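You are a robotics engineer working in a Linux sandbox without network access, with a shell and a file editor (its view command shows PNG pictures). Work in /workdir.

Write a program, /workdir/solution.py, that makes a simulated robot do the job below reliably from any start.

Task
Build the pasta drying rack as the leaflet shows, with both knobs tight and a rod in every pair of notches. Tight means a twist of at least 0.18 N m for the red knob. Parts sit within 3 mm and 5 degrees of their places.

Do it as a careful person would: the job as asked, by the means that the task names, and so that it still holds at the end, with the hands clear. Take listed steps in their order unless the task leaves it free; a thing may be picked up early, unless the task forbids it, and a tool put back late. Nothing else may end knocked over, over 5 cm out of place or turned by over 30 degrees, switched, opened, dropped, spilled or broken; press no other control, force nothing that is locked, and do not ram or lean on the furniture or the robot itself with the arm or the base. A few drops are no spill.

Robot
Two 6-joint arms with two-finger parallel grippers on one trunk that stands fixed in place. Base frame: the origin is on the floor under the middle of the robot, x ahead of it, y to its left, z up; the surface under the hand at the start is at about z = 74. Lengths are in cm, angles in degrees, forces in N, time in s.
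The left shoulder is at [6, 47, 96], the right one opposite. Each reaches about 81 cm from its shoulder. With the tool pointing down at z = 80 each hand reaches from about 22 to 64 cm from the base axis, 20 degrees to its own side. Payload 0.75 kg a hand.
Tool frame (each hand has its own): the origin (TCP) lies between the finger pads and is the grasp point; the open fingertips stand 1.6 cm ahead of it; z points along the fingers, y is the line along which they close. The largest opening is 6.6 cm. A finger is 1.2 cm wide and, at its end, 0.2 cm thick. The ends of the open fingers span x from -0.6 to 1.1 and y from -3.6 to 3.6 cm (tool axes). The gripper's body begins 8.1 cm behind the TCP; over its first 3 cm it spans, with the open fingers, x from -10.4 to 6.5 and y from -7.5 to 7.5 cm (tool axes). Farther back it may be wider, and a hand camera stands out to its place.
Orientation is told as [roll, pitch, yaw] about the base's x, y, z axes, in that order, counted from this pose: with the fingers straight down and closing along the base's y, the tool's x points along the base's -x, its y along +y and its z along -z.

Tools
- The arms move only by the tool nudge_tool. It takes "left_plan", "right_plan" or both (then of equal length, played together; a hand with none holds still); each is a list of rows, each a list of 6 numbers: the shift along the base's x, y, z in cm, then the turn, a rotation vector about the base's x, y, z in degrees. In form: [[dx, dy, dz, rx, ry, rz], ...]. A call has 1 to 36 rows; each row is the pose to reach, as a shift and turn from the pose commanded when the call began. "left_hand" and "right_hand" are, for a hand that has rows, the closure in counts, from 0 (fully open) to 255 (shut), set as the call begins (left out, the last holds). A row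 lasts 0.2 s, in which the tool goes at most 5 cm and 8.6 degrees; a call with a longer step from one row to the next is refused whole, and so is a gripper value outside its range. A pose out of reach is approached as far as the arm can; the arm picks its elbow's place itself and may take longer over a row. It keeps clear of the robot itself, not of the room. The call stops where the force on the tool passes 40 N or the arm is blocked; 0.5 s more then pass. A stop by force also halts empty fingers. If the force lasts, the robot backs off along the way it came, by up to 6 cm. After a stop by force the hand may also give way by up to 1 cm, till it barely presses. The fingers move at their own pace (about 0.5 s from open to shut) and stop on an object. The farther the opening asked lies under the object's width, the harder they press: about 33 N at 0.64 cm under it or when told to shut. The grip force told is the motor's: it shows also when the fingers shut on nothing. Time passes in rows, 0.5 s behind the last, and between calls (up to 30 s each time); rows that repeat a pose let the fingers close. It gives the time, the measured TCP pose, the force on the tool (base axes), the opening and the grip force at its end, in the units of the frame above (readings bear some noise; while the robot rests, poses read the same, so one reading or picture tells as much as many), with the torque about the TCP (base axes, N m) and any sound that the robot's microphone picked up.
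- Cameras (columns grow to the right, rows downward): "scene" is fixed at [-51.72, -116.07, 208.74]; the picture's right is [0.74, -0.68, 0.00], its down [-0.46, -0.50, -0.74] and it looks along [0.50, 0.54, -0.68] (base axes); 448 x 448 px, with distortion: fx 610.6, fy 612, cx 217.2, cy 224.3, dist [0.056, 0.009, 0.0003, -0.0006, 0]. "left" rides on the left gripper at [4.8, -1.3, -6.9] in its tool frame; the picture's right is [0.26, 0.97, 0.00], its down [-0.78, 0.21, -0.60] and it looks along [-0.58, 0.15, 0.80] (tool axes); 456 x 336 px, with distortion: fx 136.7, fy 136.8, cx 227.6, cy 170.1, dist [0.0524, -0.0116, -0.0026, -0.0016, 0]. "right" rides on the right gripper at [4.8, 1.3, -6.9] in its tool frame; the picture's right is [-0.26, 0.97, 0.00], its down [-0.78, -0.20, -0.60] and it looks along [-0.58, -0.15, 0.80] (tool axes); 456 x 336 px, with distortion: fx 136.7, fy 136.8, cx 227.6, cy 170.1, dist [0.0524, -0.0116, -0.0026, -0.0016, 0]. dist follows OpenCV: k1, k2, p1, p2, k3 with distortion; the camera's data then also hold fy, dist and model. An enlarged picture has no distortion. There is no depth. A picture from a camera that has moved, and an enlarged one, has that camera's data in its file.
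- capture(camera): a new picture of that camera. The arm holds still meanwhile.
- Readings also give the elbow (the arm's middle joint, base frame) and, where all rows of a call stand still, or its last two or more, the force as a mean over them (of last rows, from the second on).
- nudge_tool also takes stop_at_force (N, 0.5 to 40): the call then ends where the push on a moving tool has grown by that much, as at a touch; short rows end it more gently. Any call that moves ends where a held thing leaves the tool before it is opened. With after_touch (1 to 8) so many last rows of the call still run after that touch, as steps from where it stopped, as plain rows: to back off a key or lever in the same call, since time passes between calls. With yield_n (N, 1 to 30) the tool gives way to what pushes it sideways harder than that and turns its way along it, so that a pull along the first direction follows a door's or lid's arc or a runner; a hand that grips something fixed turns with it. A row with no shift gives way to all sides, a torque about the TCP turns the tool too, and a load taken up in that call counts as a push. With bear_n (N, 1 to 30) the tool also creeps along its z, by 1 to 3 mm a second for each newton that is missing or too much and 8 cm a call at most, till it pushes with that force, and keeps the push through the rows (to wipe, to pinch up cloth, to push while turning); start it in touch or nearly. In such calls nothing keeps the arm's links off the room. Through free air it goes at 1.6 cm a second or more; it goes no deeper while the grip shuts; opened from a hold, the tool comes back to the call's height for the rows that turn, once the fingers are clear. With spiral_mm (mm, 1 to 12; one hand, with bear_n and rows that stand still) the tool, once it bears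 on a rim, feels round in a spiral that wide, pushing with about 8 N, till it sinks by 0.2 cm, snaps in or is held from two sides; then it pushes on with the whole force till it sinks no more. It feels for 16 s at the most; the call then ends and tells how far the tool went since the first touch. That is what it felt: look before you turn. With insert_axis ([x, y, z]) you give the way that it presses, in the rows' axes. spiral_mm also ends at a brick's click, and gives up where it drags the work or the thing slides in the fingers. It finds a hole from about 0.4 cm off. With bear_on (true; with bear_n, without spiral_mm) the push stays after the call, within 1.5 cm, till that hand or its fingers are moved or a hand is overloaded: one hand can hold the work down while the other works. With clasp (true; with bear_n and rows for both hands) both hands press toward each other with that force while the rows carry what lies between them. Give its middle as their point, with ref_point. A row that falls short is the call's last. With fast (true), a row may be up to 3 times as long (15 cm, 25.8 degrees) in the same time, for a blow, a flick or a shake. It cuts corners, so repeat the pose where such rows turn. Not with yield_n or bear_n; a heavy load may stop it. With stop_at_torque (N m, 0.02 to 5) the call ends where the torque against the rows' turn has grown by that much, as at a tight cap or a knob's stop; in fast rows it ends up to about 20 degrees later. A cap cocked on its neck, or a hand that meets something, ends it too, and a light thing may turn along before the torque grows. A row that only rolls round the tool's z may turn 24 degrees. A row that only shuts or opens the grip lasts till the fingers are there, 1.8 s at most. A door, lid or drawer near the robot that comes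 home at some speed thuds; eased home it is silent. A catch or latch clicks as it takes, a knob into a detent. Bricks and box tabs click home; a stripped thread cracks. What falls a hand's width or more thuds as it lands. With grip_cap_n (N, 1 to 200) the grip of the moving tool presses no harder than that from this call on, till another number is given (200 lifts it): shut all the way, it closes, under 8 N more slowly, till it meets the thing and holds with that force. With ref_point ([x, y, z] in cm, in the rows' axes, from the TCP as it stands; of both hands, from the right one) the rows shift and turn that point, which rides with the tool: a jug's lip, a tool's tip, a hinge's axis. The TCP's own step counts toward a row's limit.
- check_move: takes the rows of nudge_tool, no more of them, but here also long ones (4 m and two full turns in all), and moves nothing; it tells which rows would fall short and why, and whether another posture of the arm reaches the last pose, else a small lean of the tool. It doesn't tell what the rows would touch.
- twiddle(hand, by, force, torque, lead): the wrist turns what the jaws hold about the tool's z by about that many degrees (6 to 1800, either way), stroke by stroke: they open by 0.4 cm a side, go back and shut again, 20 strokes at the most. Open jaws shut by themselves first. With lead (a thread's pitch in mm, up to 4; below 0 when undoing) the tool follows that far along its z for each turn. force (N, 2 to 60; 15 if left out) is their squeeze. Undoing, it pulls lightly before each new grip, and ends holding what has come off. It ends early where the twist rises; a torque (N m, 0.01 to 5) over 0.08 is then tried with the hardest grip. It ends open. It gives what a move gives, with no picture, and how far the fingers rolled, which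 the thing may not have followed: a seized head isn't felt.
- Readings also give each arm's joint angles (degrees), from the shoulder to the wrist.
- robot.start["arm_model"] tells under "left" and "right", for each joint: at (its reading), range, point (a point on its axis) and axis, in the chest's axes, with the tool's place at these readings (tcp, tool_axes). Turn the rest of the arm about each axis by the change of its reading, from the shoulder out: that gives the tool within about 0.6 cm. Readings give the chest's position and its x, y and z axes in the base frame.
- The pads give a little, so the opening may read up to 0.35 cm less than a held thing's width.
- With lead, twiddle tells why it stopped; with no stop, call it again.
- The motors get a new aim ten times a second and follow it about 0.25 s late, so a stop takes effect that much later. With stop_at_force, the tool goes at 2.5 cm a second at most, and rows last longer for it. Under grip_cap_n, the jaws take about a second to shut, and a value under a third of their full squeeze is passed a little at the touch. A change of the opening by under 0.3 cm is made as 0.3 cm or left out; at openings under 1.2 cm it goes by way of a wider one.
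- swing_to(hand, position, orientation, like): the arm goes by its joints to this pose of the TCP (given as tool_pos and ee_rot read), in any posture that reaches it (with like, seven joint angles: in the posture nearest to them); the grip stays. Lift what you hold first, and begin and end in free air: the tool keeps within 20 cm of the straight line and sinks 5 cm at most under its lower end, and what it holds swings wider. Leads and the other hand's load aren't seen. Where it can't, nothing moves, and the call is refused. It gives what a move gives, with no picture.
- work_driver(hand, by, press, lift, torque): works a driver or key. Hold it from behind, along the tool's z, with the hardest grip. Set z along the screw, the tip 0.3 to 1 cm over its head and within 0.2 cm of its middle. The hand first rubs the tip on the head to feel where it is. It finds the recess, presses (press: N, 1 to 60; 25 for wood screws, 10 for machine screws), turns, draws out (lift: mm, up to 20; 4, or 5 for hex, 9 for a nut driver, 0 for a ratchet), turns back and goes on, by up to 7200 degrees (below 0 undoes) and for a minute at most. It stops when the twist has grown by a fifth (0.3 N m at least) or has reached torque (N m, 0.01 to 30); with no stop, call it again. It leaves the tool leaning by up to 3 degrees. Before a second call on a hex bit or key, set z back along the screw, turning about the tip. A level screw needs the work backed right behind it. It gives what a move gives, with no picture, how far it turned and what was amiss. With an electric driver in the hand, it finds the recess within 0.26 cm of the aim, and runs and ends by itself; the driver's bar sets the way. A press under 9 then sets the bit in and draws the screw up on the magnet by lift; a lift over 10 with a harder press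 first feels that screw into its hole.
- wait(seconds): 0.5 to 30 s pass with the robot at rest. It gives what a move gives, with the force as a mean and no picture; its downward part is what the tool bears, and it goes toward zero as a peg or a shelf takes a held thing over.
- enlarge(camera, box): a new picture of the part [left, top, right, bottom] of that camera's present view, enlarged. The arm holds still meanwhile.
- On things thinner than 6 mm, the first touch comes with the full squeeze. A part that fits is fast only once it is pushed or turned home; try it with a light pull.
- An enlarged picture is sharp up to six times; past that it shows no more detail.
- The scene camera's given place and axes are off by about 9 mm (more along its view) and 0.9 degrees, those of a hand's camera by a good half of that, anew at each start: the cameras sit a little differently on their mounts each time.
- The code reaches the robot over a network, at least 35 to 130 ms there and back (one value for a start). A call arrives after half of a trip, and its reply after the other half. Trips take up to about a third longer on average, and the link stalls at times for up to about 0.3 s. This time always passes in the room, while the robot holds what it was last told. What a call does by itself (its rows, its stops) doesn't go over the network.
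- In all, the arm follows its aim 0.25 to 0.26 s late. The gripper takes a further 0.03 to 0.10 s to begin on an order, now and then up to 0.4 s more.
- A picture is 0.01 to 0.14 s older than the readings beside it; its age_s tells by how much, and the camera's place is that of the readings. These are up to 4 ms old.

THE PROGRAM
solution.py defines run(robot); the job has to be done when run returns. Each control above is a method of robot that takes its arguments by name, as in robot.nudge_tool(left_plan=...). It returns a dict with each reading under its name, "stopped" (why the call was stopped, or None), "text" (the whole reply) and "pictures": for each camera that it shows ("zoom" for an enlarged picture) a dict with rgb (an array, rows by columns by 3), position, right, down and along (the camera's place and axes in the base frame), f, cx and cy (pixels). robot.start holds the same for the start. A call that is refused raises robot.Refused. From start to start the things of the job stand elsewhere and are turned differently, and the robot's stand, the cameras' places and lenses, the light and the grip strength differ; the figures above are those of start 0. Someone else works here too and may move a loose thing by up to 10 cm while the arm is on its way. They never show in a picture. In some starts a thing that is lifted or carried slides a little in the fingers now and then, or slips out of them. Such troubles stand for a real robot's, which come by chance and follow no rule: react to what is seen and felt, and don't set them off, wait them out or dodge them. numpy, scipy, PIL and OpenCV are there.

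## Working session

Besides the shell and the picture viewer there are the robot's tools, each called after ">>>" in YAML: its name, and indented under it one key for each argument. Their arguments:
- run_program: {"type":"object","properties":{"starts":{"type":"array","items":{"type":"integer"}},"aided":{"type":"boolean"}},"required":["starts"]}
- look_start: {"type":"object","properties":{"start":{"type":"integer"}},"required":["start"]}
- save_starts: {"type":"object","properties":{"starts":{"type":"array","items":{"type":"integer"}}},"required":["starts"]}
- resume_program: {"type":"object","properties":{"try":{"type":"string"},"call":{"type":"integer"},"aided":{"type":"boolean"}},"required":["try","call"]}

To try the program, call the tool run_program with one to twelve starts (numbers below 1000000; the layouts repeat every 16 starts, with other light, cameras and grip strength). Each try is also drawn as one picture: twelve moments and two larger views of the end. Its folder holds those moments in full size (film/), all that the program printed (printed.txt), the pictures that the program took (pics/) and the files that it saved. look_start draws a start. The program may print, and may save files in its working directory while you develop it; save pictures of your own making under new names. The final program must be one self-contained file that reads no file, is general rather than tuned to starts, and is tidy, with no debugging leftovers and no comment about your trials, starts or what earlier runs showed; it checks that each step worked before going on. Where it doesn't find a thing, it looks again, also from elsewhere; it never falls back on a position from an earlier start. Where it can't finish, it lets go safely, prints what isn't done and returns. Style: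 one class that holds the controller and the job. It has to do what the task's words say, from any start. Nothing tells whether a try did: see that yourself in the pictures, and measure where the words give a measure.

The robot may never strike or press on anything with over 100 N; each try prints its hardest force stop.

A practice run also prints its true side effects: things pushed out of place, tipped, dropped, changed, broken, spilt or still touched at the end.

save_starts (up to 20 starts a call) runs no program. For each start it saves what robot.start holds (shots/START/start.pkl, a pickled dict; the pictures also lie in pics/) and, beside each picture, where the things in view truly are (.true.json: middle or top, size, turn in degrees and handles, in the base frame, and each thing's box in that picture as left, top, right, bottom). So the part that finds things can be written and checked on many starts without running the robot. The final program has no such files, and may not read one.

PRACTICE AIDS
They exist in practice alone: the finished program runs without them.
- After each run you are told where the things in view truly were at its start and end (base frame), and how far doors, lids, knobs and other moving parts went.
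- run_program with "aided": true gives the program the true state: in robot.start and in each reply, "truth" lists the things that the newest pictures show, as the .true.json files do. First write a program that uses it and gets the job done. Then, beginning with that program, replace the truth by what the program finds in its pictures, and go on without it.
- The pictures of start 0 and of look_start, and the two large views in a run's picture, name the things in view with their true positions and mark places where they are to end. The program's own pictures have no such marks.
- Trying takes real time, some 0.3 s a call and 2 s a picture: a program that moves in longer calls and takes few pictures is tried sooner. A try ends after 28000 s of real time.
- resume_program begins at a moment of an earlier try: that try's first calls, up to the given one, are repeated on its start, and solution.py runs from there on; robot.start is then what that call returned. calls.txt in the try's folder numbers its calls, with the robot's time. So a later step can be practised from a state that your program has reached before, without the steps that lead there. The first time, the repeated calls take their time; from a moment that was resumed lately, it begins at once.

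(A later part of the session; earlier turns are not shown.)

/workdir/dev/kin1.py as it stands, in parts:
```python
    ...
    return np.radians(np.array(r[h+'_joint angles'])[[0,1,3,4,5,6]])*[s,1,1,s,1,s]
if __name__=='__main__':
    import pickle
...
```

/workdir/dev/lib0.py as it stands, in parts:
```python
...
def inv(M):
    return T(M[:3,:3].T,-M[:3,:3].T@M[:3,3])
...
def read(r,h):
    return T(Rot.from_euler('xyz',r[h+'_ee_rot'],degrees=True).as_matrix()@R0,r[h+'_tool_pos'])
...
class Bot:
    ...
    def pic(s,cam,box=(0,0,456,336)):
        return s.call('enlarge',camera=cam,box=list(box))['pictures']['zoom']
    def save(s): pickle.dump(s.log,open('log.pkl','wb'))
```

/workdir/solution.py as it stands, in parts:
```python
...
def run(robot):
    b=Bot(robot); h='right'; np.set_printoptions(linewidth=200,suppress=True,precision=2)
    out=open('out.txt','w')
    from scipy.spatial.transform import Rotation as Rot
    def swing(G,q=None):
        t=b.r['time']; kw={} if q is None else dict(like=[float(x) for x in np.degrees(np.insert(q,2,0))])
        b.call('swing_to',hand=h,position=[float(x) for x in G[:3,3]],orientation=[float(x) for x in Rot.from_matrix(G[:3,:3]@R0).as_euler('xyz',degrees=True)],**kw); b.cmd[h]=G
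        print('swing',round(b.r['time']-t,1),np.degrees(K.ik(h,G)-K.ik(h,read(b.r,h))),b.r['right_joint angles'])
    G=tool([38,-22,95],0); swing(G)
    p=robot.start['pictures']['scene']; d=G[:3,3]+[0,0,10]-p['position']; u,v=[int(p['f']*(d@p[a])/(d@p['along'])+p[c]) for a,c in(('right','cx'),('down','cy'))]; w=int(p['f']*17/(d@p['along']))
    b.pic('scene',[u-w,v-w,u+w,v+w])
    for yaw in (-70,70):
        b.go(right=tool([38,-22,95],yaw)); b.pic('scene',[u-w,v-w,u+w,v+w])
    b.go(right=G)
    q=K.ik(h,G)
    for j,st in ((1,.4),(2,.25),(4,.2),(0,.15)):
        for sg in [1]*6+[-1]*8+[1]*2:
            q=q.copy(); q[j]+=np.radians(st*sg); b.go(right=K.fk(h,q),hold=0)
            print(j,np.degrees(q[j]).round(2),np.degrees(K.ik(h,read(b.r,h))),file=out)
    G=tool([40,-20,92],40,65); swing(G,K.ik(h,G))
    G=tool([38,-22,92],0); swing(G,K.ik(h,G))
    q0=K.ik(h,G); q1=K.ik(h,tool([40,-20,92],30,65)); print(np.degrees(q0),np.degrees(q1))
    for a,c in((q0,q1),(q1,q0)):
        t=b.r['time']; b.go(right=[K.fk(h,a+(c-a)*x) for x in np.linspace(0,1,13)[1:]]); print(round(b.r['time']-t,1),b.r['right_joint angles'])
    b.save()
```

```bash
cd /workdir
mkdir -p src; cat > src/a_head.py <<'E'
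"""Builds the pasta drying rack: tray, uprights, bearers, knobs and rods, in the leaflet's order.

Every part has a small 3-D model whose edges are fitted to the hand cameras' pictures. One Kalman
filter holds the poses of the parts together with the joint offsets and camera mounts of both arms,
so the arms calibrate themselves while they work. Lengths are in cm, angles in radians unless named
otherwise, and a pose is a 4x4 matrix.
"""
from types import SimpleNamespace

import cv2
import numpy as np
from scipy.spatial.transform import Rotation

HANDS = ("right", "left")
TABLE_Z = 74.0
SHOULDER = {"right": np.array([6.0, -47.0, 96.0]), "left": np.array([6.0, 47.0, 96.0])}
UPPER_ARM, FOREARM, HAND, ELBOW_BEND = np.hypot(30, 6), 30.0, 20.0, np.arctan2(6, 30)
JOINT_LIMITS = np.radians([[-100, -60, 2, -172, -102, -172], [100, 69, 172, 172, 123, 172]])
JOINT_STICTION = np.radians([0.12, 0.75, 0.3, 0.12, 0.18, 0.15])
TOOL_DOWN = np.diag([-1.0, 1.0, -1.0, 1.0])
MAX_OPENING = 6.6

PINE, WALNUT, RED, STEEL, BLACK, ANY, GREEN = range(7)

BASE_TOP, SOCKET_X, SOCKET_HALF = 2.6, 11.5, 1.03
POST_LENGTH, FOOT_TENON, HEAD_TENON, STUD = 17.0, 2.0, 1.7, 0.8
BEARER_TOP, NOTCH_FLOOR, NOTCH_HALF = 1.8, 0.9, 0.65
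NOTCHES = (-11.6, -8.8, -6.0, -3.2, 3.2, 6.0, 8.8, 11.6)
ROD_RADIUS, BEAD_RADIUS, BEAD_Z = 0.5, 0.74, 13.87


def shift(x=0.0, y=0.0, z=0.0):
    """Pose(s) of a pure translation."""
    place = np.stack(np.broadcast_arrays(x, y, z), -1)
    pose = np.tile(np.eye(4), place.shape[:-1] + (1, 1))
    pose[..., :3, 3] = place
    return pose


def turn(axis, angle):
    """Pose(s) of a rotation about the x, y or z axis."""
    i, j = {"x": (1, 2), "y": (2, 0), "z": (0, 1)}[axis]
    pose = np.tile(np.eye(4), np.shape(angle) + (1, 1))
    pose[..., i, i] = pose[..., j, j] = np.cos(angle)
    pose[..., j, i] = np.sin(angle)
    pose[..., i, j] = -np.sin(angle)
    return pose


def spin(axis, degrees):
    return turn(axis, np.radians(degrees))


def invert(pose):
    return np.linalg.inv(pose)


def carry(pose, points):
    """Points of a frame, told in the frame that the pose(s) are given in."""
    return points @ np.swapaxes(pose[..., :3, :3], -1, -2) + pose[..., None, :3, 3]


def to_pose(twist):
    """Pose from a shift and a rotation vector."""
    pose = shift(*twist[:3])
    pose[:3, :3] = cv2.Rodrigues(np.array(twist[3:], float))[0]
    return pose


def to_twist(pose):
    return np.r_[pose[:3, 3], Rotation.from_matrix(pose[:3, :3]).as_rotvec()]


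def gap(start, end):
    """Shift and turn, in the base's axes, that lead from one pose to another."""
    return np.r_[end[:3, 3] - start[:3, 3], Rotation.from_matrix(end[:3, :3] @ start[:3, :3].T).as_rotvec()]


def advance(pose, step):
    """The pose after a shift and turn given in the base's axes."""
    moved = to_pose(step) @ pose
    moved[:3, 3] = pose[:3, 3] + step[:3]
    return moved


def adjoint(pose):
    """Matrix that takes a small twist from a frame to its parent frame."""
    matrix = np.zeros((6, 6))
    matrix[:3, :3] = matrix[3:, 3:] = pose[:3, :3]
    matrix[:3, 3:] = np.cross(pose[:3, 3], pose[:3, :3].T).T
    return matrix


def ramp(value, zero, one):
    return np.clip((value - zero) / (one - zero), 0, 1)


E
cat > src/b_models.py <<'E'
    # ------------------------------------------------------------------ models of the parts

    @staticmethod
    def block(x, y, z, material, top=None, drawn=True):
        """A box, or with `top` (x and y at the second z) a tapered one. A lone number means +-."""
        x, y, z, top_x, top_y = [(-v, v) if np.isscalar(v) else v for v in (x, y, z, *(top or (x, y)))]
        corners = [[[(a, b, c) for a in xs] for b in ys] for xs, ys, c in ((x, y, z[0]), (top_x, top_y, z[1]))]
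        return np.array(corners, float), material, drawn

    @staticmethod
    def shape(blocks=(), cylinders=(), balls=()):
        """Bounding planes and edge points of blocks, with cylinders and balls on the z axis."""
        normals, offsets, points, steps = [], [], [np.zeros((0, 3))], [np.zeros((0, 3))]
        for corners, _, drawn in blocks:
            for axis in range(3):
                faces = np.moveaxis(corners, axis, 0)
                for face in faces:
                    normal = np.cross(face[1, 1] - face[0, 0], face[1, 0] - face[0, 1])
                    normal *= np.sign(normal @ (face.mean((0, 1)) - corners.mean((0, 1, 2)))) / np.linalg.norm(normal)
                    normals.append(normal)
                    offsets.append(normal @ face[0, 0])
                for start, end in zip(faces[0].reshape(4, 3), faces[1].reshape(4, 3)):
                    count = int(np.linalg.norm(end - start) / 0.15)
                    if drawn and count > 1:
                        points.append(start + (end - start) * np.arange(1, count)[:, None] / count)
                        steps.append(np.tile((end - start) / count, (count - 1, 1)))
        extent = [corners.reshape(-1, 3) for corners, _, _ in blocks]
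        extent += [[(-r, -r, z0), (r, r, z1)] for z0, z1, r, _ in cylinders]
        extent += [[(-r, -r, z - r), (r, r, z + r)] for z, r, _ in balls]
        extent = np.vstack(extent)
        return SimpleNamespace(normals=np.array(normals), offsets=np.array(offsets), cylinders=cylinders, balls=balls,
                               materials=np.array([b[1] for b in blocks]), points=np.vstack(points),
                               steps=np.vstack(steps), low=extent.min(0), high=extent.max(0))

    def part_shapes(self):
        block = self.block
        inner, outer, board, rail = SOCKET_X - SOCKET_HALF, SOCKET_X + SOCKET_HALF, (0, BASE_TOP), (BASE_TOP, 3.05)
        base = [block(inner, 6.5, board, PINE)]
        walls = [0.83, *np.add.outer(NOTCHES[4:], (-NOTCH_HALF, NOTCH_HALF)).ravel(), 12.9]
        bearer = []
        for s in (-1, 1):
            base += [block((s * outer, s * 14), 6.5, board, PINE),
                     block((inner, outer), (s * SOCKET_HALF, s * 6.5), board, PINE),
                     block((-inner, -outer), (s * SOCKET_HALF, s * 6.5), board, PINE),
                     block((s * inner, s * outer), SOCKET_HALF, (0, 0.5), PINE, drawn=False),
                     block((s * 9.15, s * 9.75), 3.5, rail, WALNUT), block(7, (s * 5.15, s * 5.75), rail, WALNUT)]
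            bearer += [block(walls[0], (s * walls[0], s * 1.3), (0, BEARER_TOP), WALNUT)]
            bearer += [block((s * a, s * b), 1.3, (0, NOTCH_FLOOR if i % 2 else BEARER_TOP), WALNUT)
                       for i, (a, b) in enumerate(zip(walls, walls[1:]))]
        head = POST_LENGTH + HEAD_TENON
        upright = [block(1.29, 1.29, (0, POST_LENGTH), PINE), block(1, 1, (0, 0.2 - FOOT_TENON), PINE),
                   block(1, 1, (0.2 - FOOT_TENON, -FOOT_TENON), PINE, top=(0.85, 0.85)),
                   block(0.8, 0.8, (POST_LENGTH, head - 0.2), PINE),
                   block(0.8, 0.8, (head - 0.2, head), PINE, top=(0.65, 0.65))]
        tray = [block(8.97, 4.97, (1.779, 1.78), STEEL), block(8.9, 4.9, (0, 1.77), ANY, drawn=False)]
        return {"base": self.shape(base), "tray": self.shape(tray), "bearer": self.shape(bearer),
                "upright": self.shape(upright, [(head, head + STUD, 0.3, STEEL)]),
                "knob": self.shape(cylinders=[(0, 1.8, 1.5, RED), (1.8, 2.2, 1.12, RED)]),
                "rod": self.shape(cylinders=[(-BEAD_Z, BEAD_Z, ROD_RADIUS, PINE)],
                                  balls=[(-BEAD_Z, BEAD_RADIUS, PINE), (BEAD_Z, BEAD_RADIUS, PINE)])}

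    def finger_shape(self, opening):
        blocks = []
        for s in (-1, 1):
            def span(thickness):
                return s * opening / 2, s * (opening / 2 + thickness)
            blocks += [self.block((-0.6, 0.6), span(0.2), (1.6, -2.0), BLACK, top=((-1.3, 1.3), span(1.7))),
                       self.block((-1.3, 1.3), span(1.7), (-2.0, -4.0), BLACK, top=((-1.8, 1.8), span(3.6)), drawn=False),
                       self.block((-1.8, 1.8), span(3.6), (-4.0, -8.0), BLACK, drawn=False)]
        return self.shape(blocks)

E
cat > src/c_vision.py <<'E'
    # ------------------------------------------------------------------ fitting models to pictures

    @staticmethod
    def project(view, points):
        return points[..., :2] / np.maximum(points[..., 2:], 0.3) * view.focal + view.centre

    @staticmethod
    def rays(view, pixels):
        return np.c_[(pixels - view.centre) / view.focal, np.ones(len(pixels))]

    @staticmethod
    def likeness(colours, green):
        """How much colours look like each material, given the table's colour in this camera."""
        colours = np.maximum(colours, 0) + 4
        u = np.log(colours[..., 0] / colours[..., 1]) - green[0] - 0.27
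        v = np.log(colours[..., 2] / colours[..., 1]) - green[1] - 0.15
        light = np.log(colours.sum(-1) / 3 / green[2])
        redness = u + 0.55 * v
        red = ramp(redness, 0.38, 0.5)
        grey = ramp(np.abs(u), 0.16, 0.09) * ramp(v, -0.24, -0.16)
        black = grey * ramp(light, -0.3, -0.55)
        pine = ramp(u, 0.0, 0.09) * ramp(v, -0.14, -0.24) * ramp(redness, 0.12, 0.04)
        walnut = ramp(u, 0.02, 0.1) * ramp(redness, -0.02, 0.06) * ramp(light, 0.35, 0.1)
        walnut = np.maximum(walnut, ramp(light, -0.65, -0.9) * ramp(u, -0.2, -0.08)) * (1 - red)
        return np.stack([pine, walnut, red, grey * ramp(light, -0.6, -0.3), black, np.ones_like(u),
                         ramp(u, -0.06, -0.16)], -1)

    @staticmethod
    def cast(things, rays):
        """Depth, material and face normal of what each camera ray meets first."""
        depth, material, normal = np.full(len(rays), 1e3), np.full(len(rays), ANY), np.zeros((len(rays), 3))

        def note(index, distance, hit, stuff, face):
            hit = hit & (distance > 0) & (distance < depth[index])
            depth[index[hit]] = distance[hit]
            material[index[hit]] = np.broadcast_to(stuff, hit.shape)[hit]
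            normal[index[hit]] = np.broadcast_to(face, hit.shape + (3,))[hit]

        for shape, pose in things:
            origin, way = -pose[:3, 3] @ pose[:3, :3], rays @ pose[:3, :3] + 1e-9
            a, b = (shape.low - origin) / way, (shape.high - origin) / way
            index = np.flatnonzero(np.maximum(np.minimum(a, b).max(1), 0) < np.maximum(a, b).min(1))
            way = way[index]
            if not len(index):
                continue
            if len(shape.materials):
                slope = (way @ shape.normals.T).reshape(len(way), -1, 6)
                reach = (shape.offsets - shape.normals @ origin).reshape(-1, 6) / slope
                entries = np.where(slope < 0, reach, -1e9)
                entry = entries.max(2)
                entry[(entry > np.where(slope > 0, reach, 1e9).min(2)) | (entry < 0)] = 1e4
                rows, first = np.arange(len(way)), entry.argmin(1)
                face = shape.normals[6 * first + entries[rows, first].argmax(1)] @ pose[:3, :3].T
                note(index, entry[rows, first], True, shape.materials[first], face)
            for z0, z1, radius, stuff in shape.cylinders:
                square, along = (way[:, :2] ** 2).sum(1), way[:, :2] @ origin[:2]
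                chord = along ** 2 - square * (origin[:2] @ origin[:2] - radius ** 2)
                half = np.sqrt(np.maximum(chord, 0))
                caps = np.sort((np.array([z0, z1]) - origin[2]) / way[:, 2:], 1)
                entry = np.maximum((-along - half) / square, caps[:, 0])
                hit = (chord > 0) & (entry < np.minimum((half - along) / square, caps[:, 1]))
                note(index, entry, hit, stuff, (entry == caps[:, 0])[:, None] * pose[:3, 2])
            for z, radius, stuff in shape.balls:
                offset = origin - (0, 0, z)
                square, along = (way ** 2).sum(1), way @ offset
                chord = along ** 2 - square * (offset @ offset - radius ** 2)
                note(index, (-along - np.sqrt(np.maximum(chord, 0))) / square, chord > 0, stuff, 0)
        return depth, material, normal

    @staticmethod
    def outline(shape, pose):
        """Points on a shape's edges and on the contours of its round pieces, with their tangents."""
        eye = -pose[:3, 3] @ pose[:3, :3]
        curves = []
        for z0, z1, radius, _ in shape.cylinders:
            z = np.arange(z0 + 0.05, z1, 0.1)
            for side in (-1, 1):
                angle = np.arctan2(eye[1], eye[0]) + side * np.arccos(radius / max(np.hypot(*eye[:2]), radius))
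                curves.append(np.c_[np.tile([radius * np.cos(angle), radius * np.sin(angle)], (len(z), 1)), z])
            angle = np.arange(0, 2 * np.pi, 0.1 / radius)
            curves += [np.c_[radius * np.cos(angle), radius * np.sin(angle), np.full(len(angle), z)] for z in (z0, z1)]
        for z, radius, _ in shape.balls:
            sight = eye - (0, 0, z)
            across = np.linalg.svd(sight[None])[2][1:]
            near = min(radius / np.linalg.norm(sight), 0.9)
            angle = np.arange(0, 2 * np.pi, 0.1 / radius)
            ring = np.c_[np.cos(angle), np.sin(angle)] @ across * radius * np.sqrt(1 - near ** 2)
            curves.append(ring + sight * near ** 2 + (0, 0, z))
        curves = [curve for curve in curves if len(curve) > 2]
        return (np.vstack([shape.points] + curves),
                np.vstack([shape.steps] + [np.gradient(curve, axis=0) for curve in curves]))

    def visible_edges(self, view, shape, pose, others):
        """Evenly spread edge points that should show in the picture, and the materials beside them."""
        points, steps = self.outline(shape, pose)
        seen = carry(pose, points)
        pixels = self.project(view, seen)
        tangent = self.project(view, carry(pose, points + steps)) - pixels
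        length = np.linalg.norm(tangent, axis=1)
        keep = np.flatnonzero((seen[:, 2] > 1.5) & (pixels > 3).all(1) & (pixels < view.size - 4).all(1)
                              & (length * seen[:, 2] > 0.015 * view.focal))
        spacing = np.clip(length[keep].sum() / 900, 2.5, 7)
        keep = keep[np.diff(np.cumsum(length[keep]) // spacing, prepend=-1) > 0]
        pixels, tangent, distance = pixels[keep], tangent[keep] / length[keep, None], seen[keep, 2]
        normal = tangent[:, ::-1] * (-1, 1)
        probes = np.vstack([pixels + side * normal for side in (-0.1, 0.1, -2.0, 2.0)])
        depth, material, face = [a.reshape((4, len(keep)) + a.shape[1:])
                                 for a in self.cast([(shape, pose)] + others, self.rays(view, probes))]

        def bends(i, j):
            return np.abs(face[i] - face[j]).sum(1) > 0.5

        border = material[0] != material[1]
        crease = (bends(0, 1) | (np.abs(depth[0] - depth[1]) > 0.3)) & ~bends(0, 2) & ~bends(1, 3)
        good = ((np.abs(depth[:2].min(0) - distance) < 0.15 + 0.012 * distance) & (border | crease)
                & (material[0] == material[2]) & (material[1] == material[3]))
        if BLACK not in shape.materials:
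            good &= (material != BLACK).all(0)
        return SimpleNamespace(index=keep[good], points=points[keep[good]], pixels=pixels[good], normal=normal[good],
                               tangent=tangent[good], sides=material[:2, good], border=border[good])

    def match_edges(self, view, edges, reach):
        """Adds to each edge point its likeliest places along its normal, within `reach` pixels."""
        offsets = np.arange(-reach - 3, reach + 3.01, 0.5)
        line = edges.pixels[:, None] + offsets[:, None] * edges.normal[:, None]
        colours = sum(cv2.remap(view.image, (line + side * edges.tangent[:, None]).astype(np.float32), None,
                                cv2.INTER_LINEAR, borderMode=cv2.BORDER_REPLICATE) for side in (-1.2, 0, 1.2)) / 3
        like, rows = self.likeness(colours, view.green), np.arange(len(line))
        before, after = like[rows, :, edges.sides[0]], like[rows, :, edges.sides[1]]
        before, after = [np.where((side == ANY)[:, None], 1 - 0.85 * other, own)
                         for side, own, other in zip(edges.sides, (before, after), (after, before))]
        agreement = (0.5 * (before[:, :-12] + before[:, 2:-10]) + 0.03) * (0.5 * (after[:, 12:] + after[:, 10:-2]) + 0.03)
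        slope = np.linalg.norm(colours[:, 2:] - colours[:, :-2], axis=2)
        left, peak, right = slope[:, 4:-6], slope[:, 5:-5], slope[:, 6:-4]
        strength = np.where(edges.border[:, None], peak ** 2 / (peak ** 2 + 30), 0.5 * peak ** 2 / (peak ** 2 + 120))
        score = strength * agreement * ((peak >= left) & (peak > right))
        best = rows[:, None], np.argsort(-score, 1)[:, :4]
        fine = np.clip(0.25 * (left - right)[best] / np.minimum((left + right - 2 * peak)[best], -1e-6), -0.5, 0.5)
        edges.found = (edges.pixels * edges.normal).sum(1)[:, None] + offsets[6:-6][best[1]] + fine
        edges.score = score[best]

    def edge_errors(self, view, edges, pose, sigma):
        """Pixel error, weight and derivative by the part's own twist, for each edge point."""
        seen = carry(pose, edges.points)
        misses = edges.found - (self.project(view, seen) * edges.normal).sum(1)[:, None]
        shares = edges.score * np.exp(-0.5 * (misses / sigma) ** 2)
        shares /= shares.sum(1, keepdims=True) + 0.15
        weight = shares.sum(1)
        slope = np.c_[edges.normal, -(edges.normal * seen[:, :2]).sum(1) / seen[:, 2]]
        slope = slope * view.focal / seen[:, 2:] @ pose[:3, :3]
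        return (shares * misses).sum(1) / (weight + 1e-9), weight, np.c_[slope, np.cross(edges.points, slope)]

    def fit(self, view, shape, guess, spread, others):
        """Fits a shape whose pose in the camera is `guess` with covariance `spread`; None if out of sight."""
        pose, stiffness, reach = guess, np.linalg.inv(spread), None
        while True:
            edges = self.visible_edges(view, shape, pose, others)
            if edges.border.sum() < 10:
                return None
            if reach is None:
                self.match_edges(view, edges, 3)
                slope = self.edge_errors(view, edges, pose, 1)[2]
                reach = int(np.clip(2.5 * np.sqrt(np.percentile((slope @ spread * slope).sum(1), 80)), 5, 40))
            self.match_edges(view, edges, reach)
            for sigma in np.geomspace(max(0.6 * reach, 1), max(0.2 * reach, 0.7), 6):
                error, weight, slope = self.edge_errors(view, edges, pose, sigma)
                pull = slope.T * weight / (2 * sigma) ** 2
                back = stiffness @ to_twist(invert(pose) @ guess)
                pose = pose @ to_pose(np.linalg.solve(pull @ slope + stiffness, pull @ error + back))
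            if reach <= 3:
                break
            reach = max(3, int(reach / 2.2))
        error, weight, slope = self.edge_errors(view, edges, pose, 0.8)
        pull = slope.T * weight / 1.2 ** 2
        return SimpleNamespace(pose=pose, information=pull @ slope, gradient=pull @ error, edges=edges, weight=weight,
                               count=int(edges.border.sum()), quality=float(weight[edges.border].mean()))

E
cat > src/d_kin.py <<'E'
    # ------------------------------------------------------------------ kinematics

    @staticmethod
    def links(hand, joints):
        """Frames after each of the six joints, and last the tool's, for one or many joint sets."""
        q = np.moveaxis(joints, -1, 0)
        waist = shift(*SHOULDER[hand]) @ turn("z", q[0])
        upper = waist @ turn("y", q[1] + ELBOW_BEND)
        elbow = upper @ shift(z=UPPER_ARM) @ turn("y", q[2] - ELBOW_BEND - np.pi / 2)
        forearm = elbow @ shift(x=FOREARM) @ turn("x", q[3])
        wrist = forearm @ turn("y", q[4])
        flange = wrist @ turn("x", q[5])
        return waist, upper, elbow, forearm, wrist, flange, flange @ shift(x=HAND) @ spin("y", 90)

    def forward(self, hand, joints):
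        return self.links(hand, joints)[-1]

    @staticmethod
    def inverse(hand, pose, roll=0.0):
        """Elbow-up joint angles for tool pose(s), with the forearm's roll on the side of `roll`."""
        wrist = pose[..., :3, 3] - HAND * pose[..., :3, 2] - SHOULDER[hand]
        waist, span = np.arctan2(wrist[..., 1], wrist[..., 0]), np.linalg.norm(wrist, axis=-1)
        slant = np.arccos(wrist[..., 2] / span)
        upper = slant - np.arccos(np.clip((UPPER_ARM ** 2 + span ** 2 - FOREARM ** 2) / (2 * UPPER_ARM * span), -1, 1))
        fore = slant + np.arccos(np.clip((FOREARM ** 2 + span ** 2 - UPPER_ARM ** 2) / (2 * FOREARM * span), -1, 1))
        m = turn("y", np.pi / 2 - fore) @ turn("z", -waist) @ pose @ spin("y", -90)
        side = np.where(np.cos(np.arctan2(m[..., 1, 0], -m[..., 2, 0]) - roll) < 0, -1, 1)
        return np.stack([waist, upper - ELBOW_BEND, fore - upper + ELBOW_BEND,
                         np.arctan2(side * m[..., 1, 0], -side * m[..., 2, 0]),
                         side * np.arccos(np.clip(m[..., 0, 0], -1, 1)),
                         np.arctan2(side * m[..., 0, 1], side * m[..., 0, 2])], -1)

    def joint_twists(self, hand, joints, pose):
        """How a pose that rides on the tool moves, in its own axes, as each joint turns."""
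        back = invert(pose)
        return np.array([adjoint(back @ frame)[:, 3 + axis]
                         for frame, axis in zip(self.links(hand, joints), (2, 1, 1, 0, 1, 0))]).T

E
cat > dev/build.py <<'E'
import glob
fs=sorted(glob.glob('/workdir/src/*.py'))
t=''
for f in fs:
    s=open(f).read()
    if f.endswith('b_models.py') and 'class ' not in t: t+='class RackBuilder:\n'
    t+=s
open('/workdir/rack.py','w').write(t)
E
python3 dev/build.py; cat > dev/util.py <<'E'
import os; os.environ['OMP_NUM_THREADS']=os.environ['OPENBLAS_NUM_THREADS']='1'
import sys; sys.path[:0]=['/workdir','/workdir/dev']
from rack import *; from mont import mont; import pickle
np.set_printoptions(linewidth=200,suppress=True,precision=2)
def campose(pic):
    U,_,V=np.linalg.svd(np.array([pic['right'],pic['down'],pic['along']]).T); G=shift(*pic['position']); G[:3,:3]=U@V; return G
def mkview(pic):
    rgb=pic['rgb']
    if 'dist' in pic:
        K=np.array([[pic['f'],0,pic['cx']],[0,pic['fy'],pic['cy']],[0,0,1]]); K2=K.copy(); K2[1,1]=pic['f']; rgb=cv2.undistort(rgb,K,np.array(pic['dist']),None,K2)
    im=cv2.GaussianBlur(rgb.astype(np.float32),(0,0),0.6); c=im[::3,::3]+4; u=np.log(c[...,0]/c[...,1]); v=np.log(c[...,2]/c[...,1]); g=u<-0.15
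    green=(np.median(u[g]),np.median(v[g]),np.median(c.mean(2)[g])) if g.mean()>0.05 else (-.27,-.15,105)
    return SimpleNamespace(rgb=rgb,image=im,focal=pic['f'],centre=np.array([pic['cx'],pic['cy']]),size=np.array(rgb.shape[1::-1]),green=green,C=campose(pic))
def draw(view,fits,k=2,base=None):
    im=cv2.resize(np.clip(view.image,0,255).astype(np.uint8) if base is None else base,None,fx=k,fy=k,interpolation=cv2.INTER_CUBIC)
    for f in fits:
        if f is None: continue
        for q,w in zip(RackBuilder.project(view,carry(f.pose,f.edges.points)),f.weight):
            cv2.circle(im,(int(((q[0]+.5)*k-.5)*8),int(((q[1]+.5)*k-.5)*8)),int(5*k),(0,255,255) if w>0.4 else (255,0,0),-1,cv2.LINE_AA,3)
    return im
def readpose(r,h):
    G=shift(*r[h+'_tool_pos']); G[:3,:3]=Rotation.from_euler('xyz',r[h+'_ee_rot'],degrees=True).as_matrix(); return G@TOOL_DOWN
def cov(p,a): return np.diag(np.r_[np.broadcast_to(p,3),np.radians(np.broadcast_to(a,3))]**2)
E
cat > dev/dims2.py <<'E'
from util import *
import rack
B=RackBuilder.__new__(RackBuilder); S=B.part_shapes()
A=[mkview(r['pictures']['zoom']) for n,k,r,c in pickle.load(open('/workdir/runs/006_start0/log.pkl','rb')) if n=='enlarge']
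log=pickle.load(open('/workdir/runs/006_start0/log.pkl','rb')); st=log[0][2]
mount=invert(readpose(st,'right'))@campose(st['pictures']['right']); print(mount)
off=np.radians([0.2,0.1,-0.09,-0.61,0.51,2.75]); dm=to_pose(np.r_[-0.22,0.25,0.56,np.radians([0,-.17,0])])
def cam(v): return B.forward('right',B.inverse('right',v.C@invert(mount))+off)@mount@dm
def rect(v,G,z,X,Y,res):
    x,y=np.meshgrid(np.arange(-X,X,1/res),np.arange(-Y,Y,1/res)); p=B.project(v,carry(G,np.stack([x,y,0*x+z],-1).reshape(-1,3))).reshape(x.shape+(2,))
    im=cv2.remap(v.rgb,p.astype(np.float32),None,cv2.INTER_CUBIC); im=np.clip(im*1.5,0,255).astype(np.uint8)
    for i in range(-int(X),int(X)+1):
        cv2.line(im,(int((i+X)*res),0),(int((i+X)*res),14),(255,255,0)); cv2.putText(im,str(i),(int((i+X)*res)+2,26),0,0.4,(255,255,0))
    return im
if __name__=='__main__':
    W=shift(31.5,-9.8,74)@spin('z',84); ims=[]
    for i in (8,9,10,11,14,15,16):
        f=B.fit(A[i],S['bearer'],invert(cam(A[i]))@W,cov([.2,.2,.1],[.3,.3,1]),[]); print(i,f.quality,f.count,to_twist(invert(W)@cam(A[i])@f.pose))
        if i in(9,10,16): ims.append(rect(A[i],f.pose,1.8,14,2.5,60))
    from PIL import Image; Image.fromarray(np.vstack(ims)).save('/workdir/pics/m3.png')
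E
python3 dev/dims2.py
```

```text
[[-0.26 -0.78 -0.58  4.74]
 [ 0.97 -0.2  -0.15  1.21]
 [ 0.   -0.6   0.8  -6.94]
 [ 0.    0.    0.    1.  ]]
8 0.7811560418184263 157 [-0.09  0.07 -0.04 -0.    0.    0.  ]
9 0.7358828367827907 166 [-0.04  0.05  0.   -0.    0.    0.  ]
10 0.76929630254805 181 [-0.04  0.06  0.04 -0.    0.    0.  ]
11 0.6421001287230645 142 [-0.08  0.05  0.02 -0.    0.    0.  ]
14 0.7917653370786206 166 [-0.17  0.06 -0.07  0.    0.    0.  ]
15 0.845249183900415 160 [-0.15  0.07 -0.02 -0.    0.    0.  ]
16 0.7973048664095429 164 [-0.12  0.06 -0.02 -0.    0.01 -0.  ]
```

View /workdir/pics/m3.png

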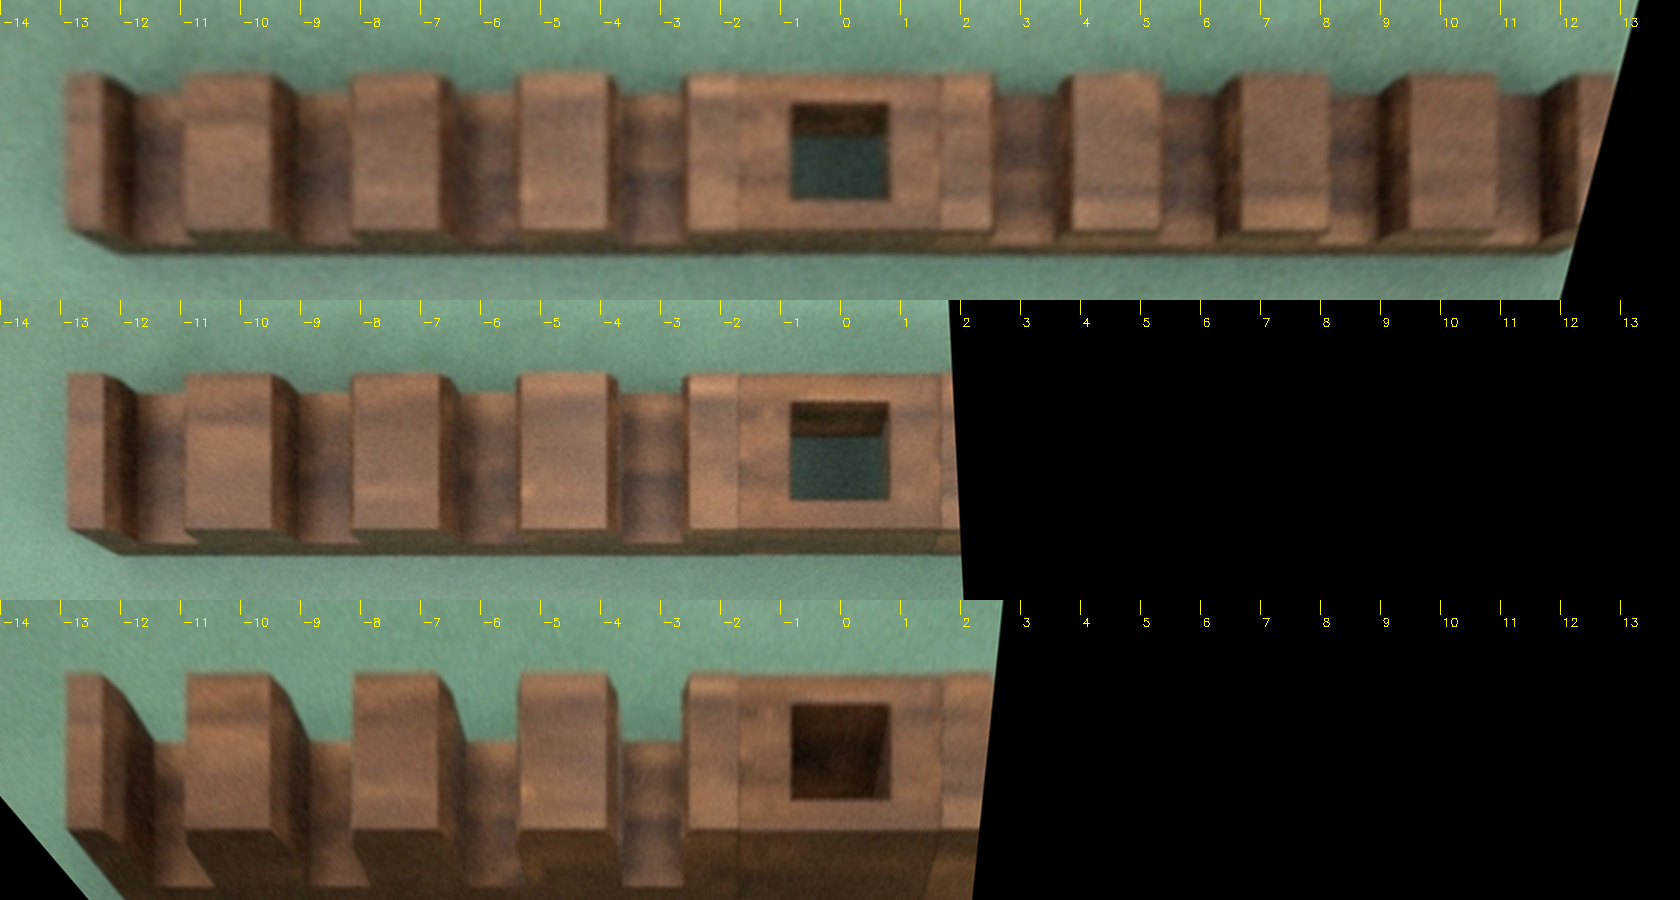

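```bash
cd /workdir; ls; wc -l src/*.py dev/*.py; nproc; free -g
```

```text
dev
pics
rack.py
runs
shots
solution.py
src
start0
tab.py
   97 src/a_head.py
   71 src/b_models.py
  177 src/c_vision.py
   38 src/d_kin.py
    8 dev/build.py
   24 dev/col.py
   31 dev/dims.py
   20 dev/dims2.py
   23 dev/err1.py
   29 dev/err2.py
   32 dev/fric.py
   26 dev/kin1.py
   76 dev/lib0.py
   12 dev/mont.py
   23 dev/util.py
  132 dev/vis0.py
  819 total
2
               total        used        free      shared  buff/cache   available
Mem:               3           0           3           0           0           3
Swap:              0           0           0
```

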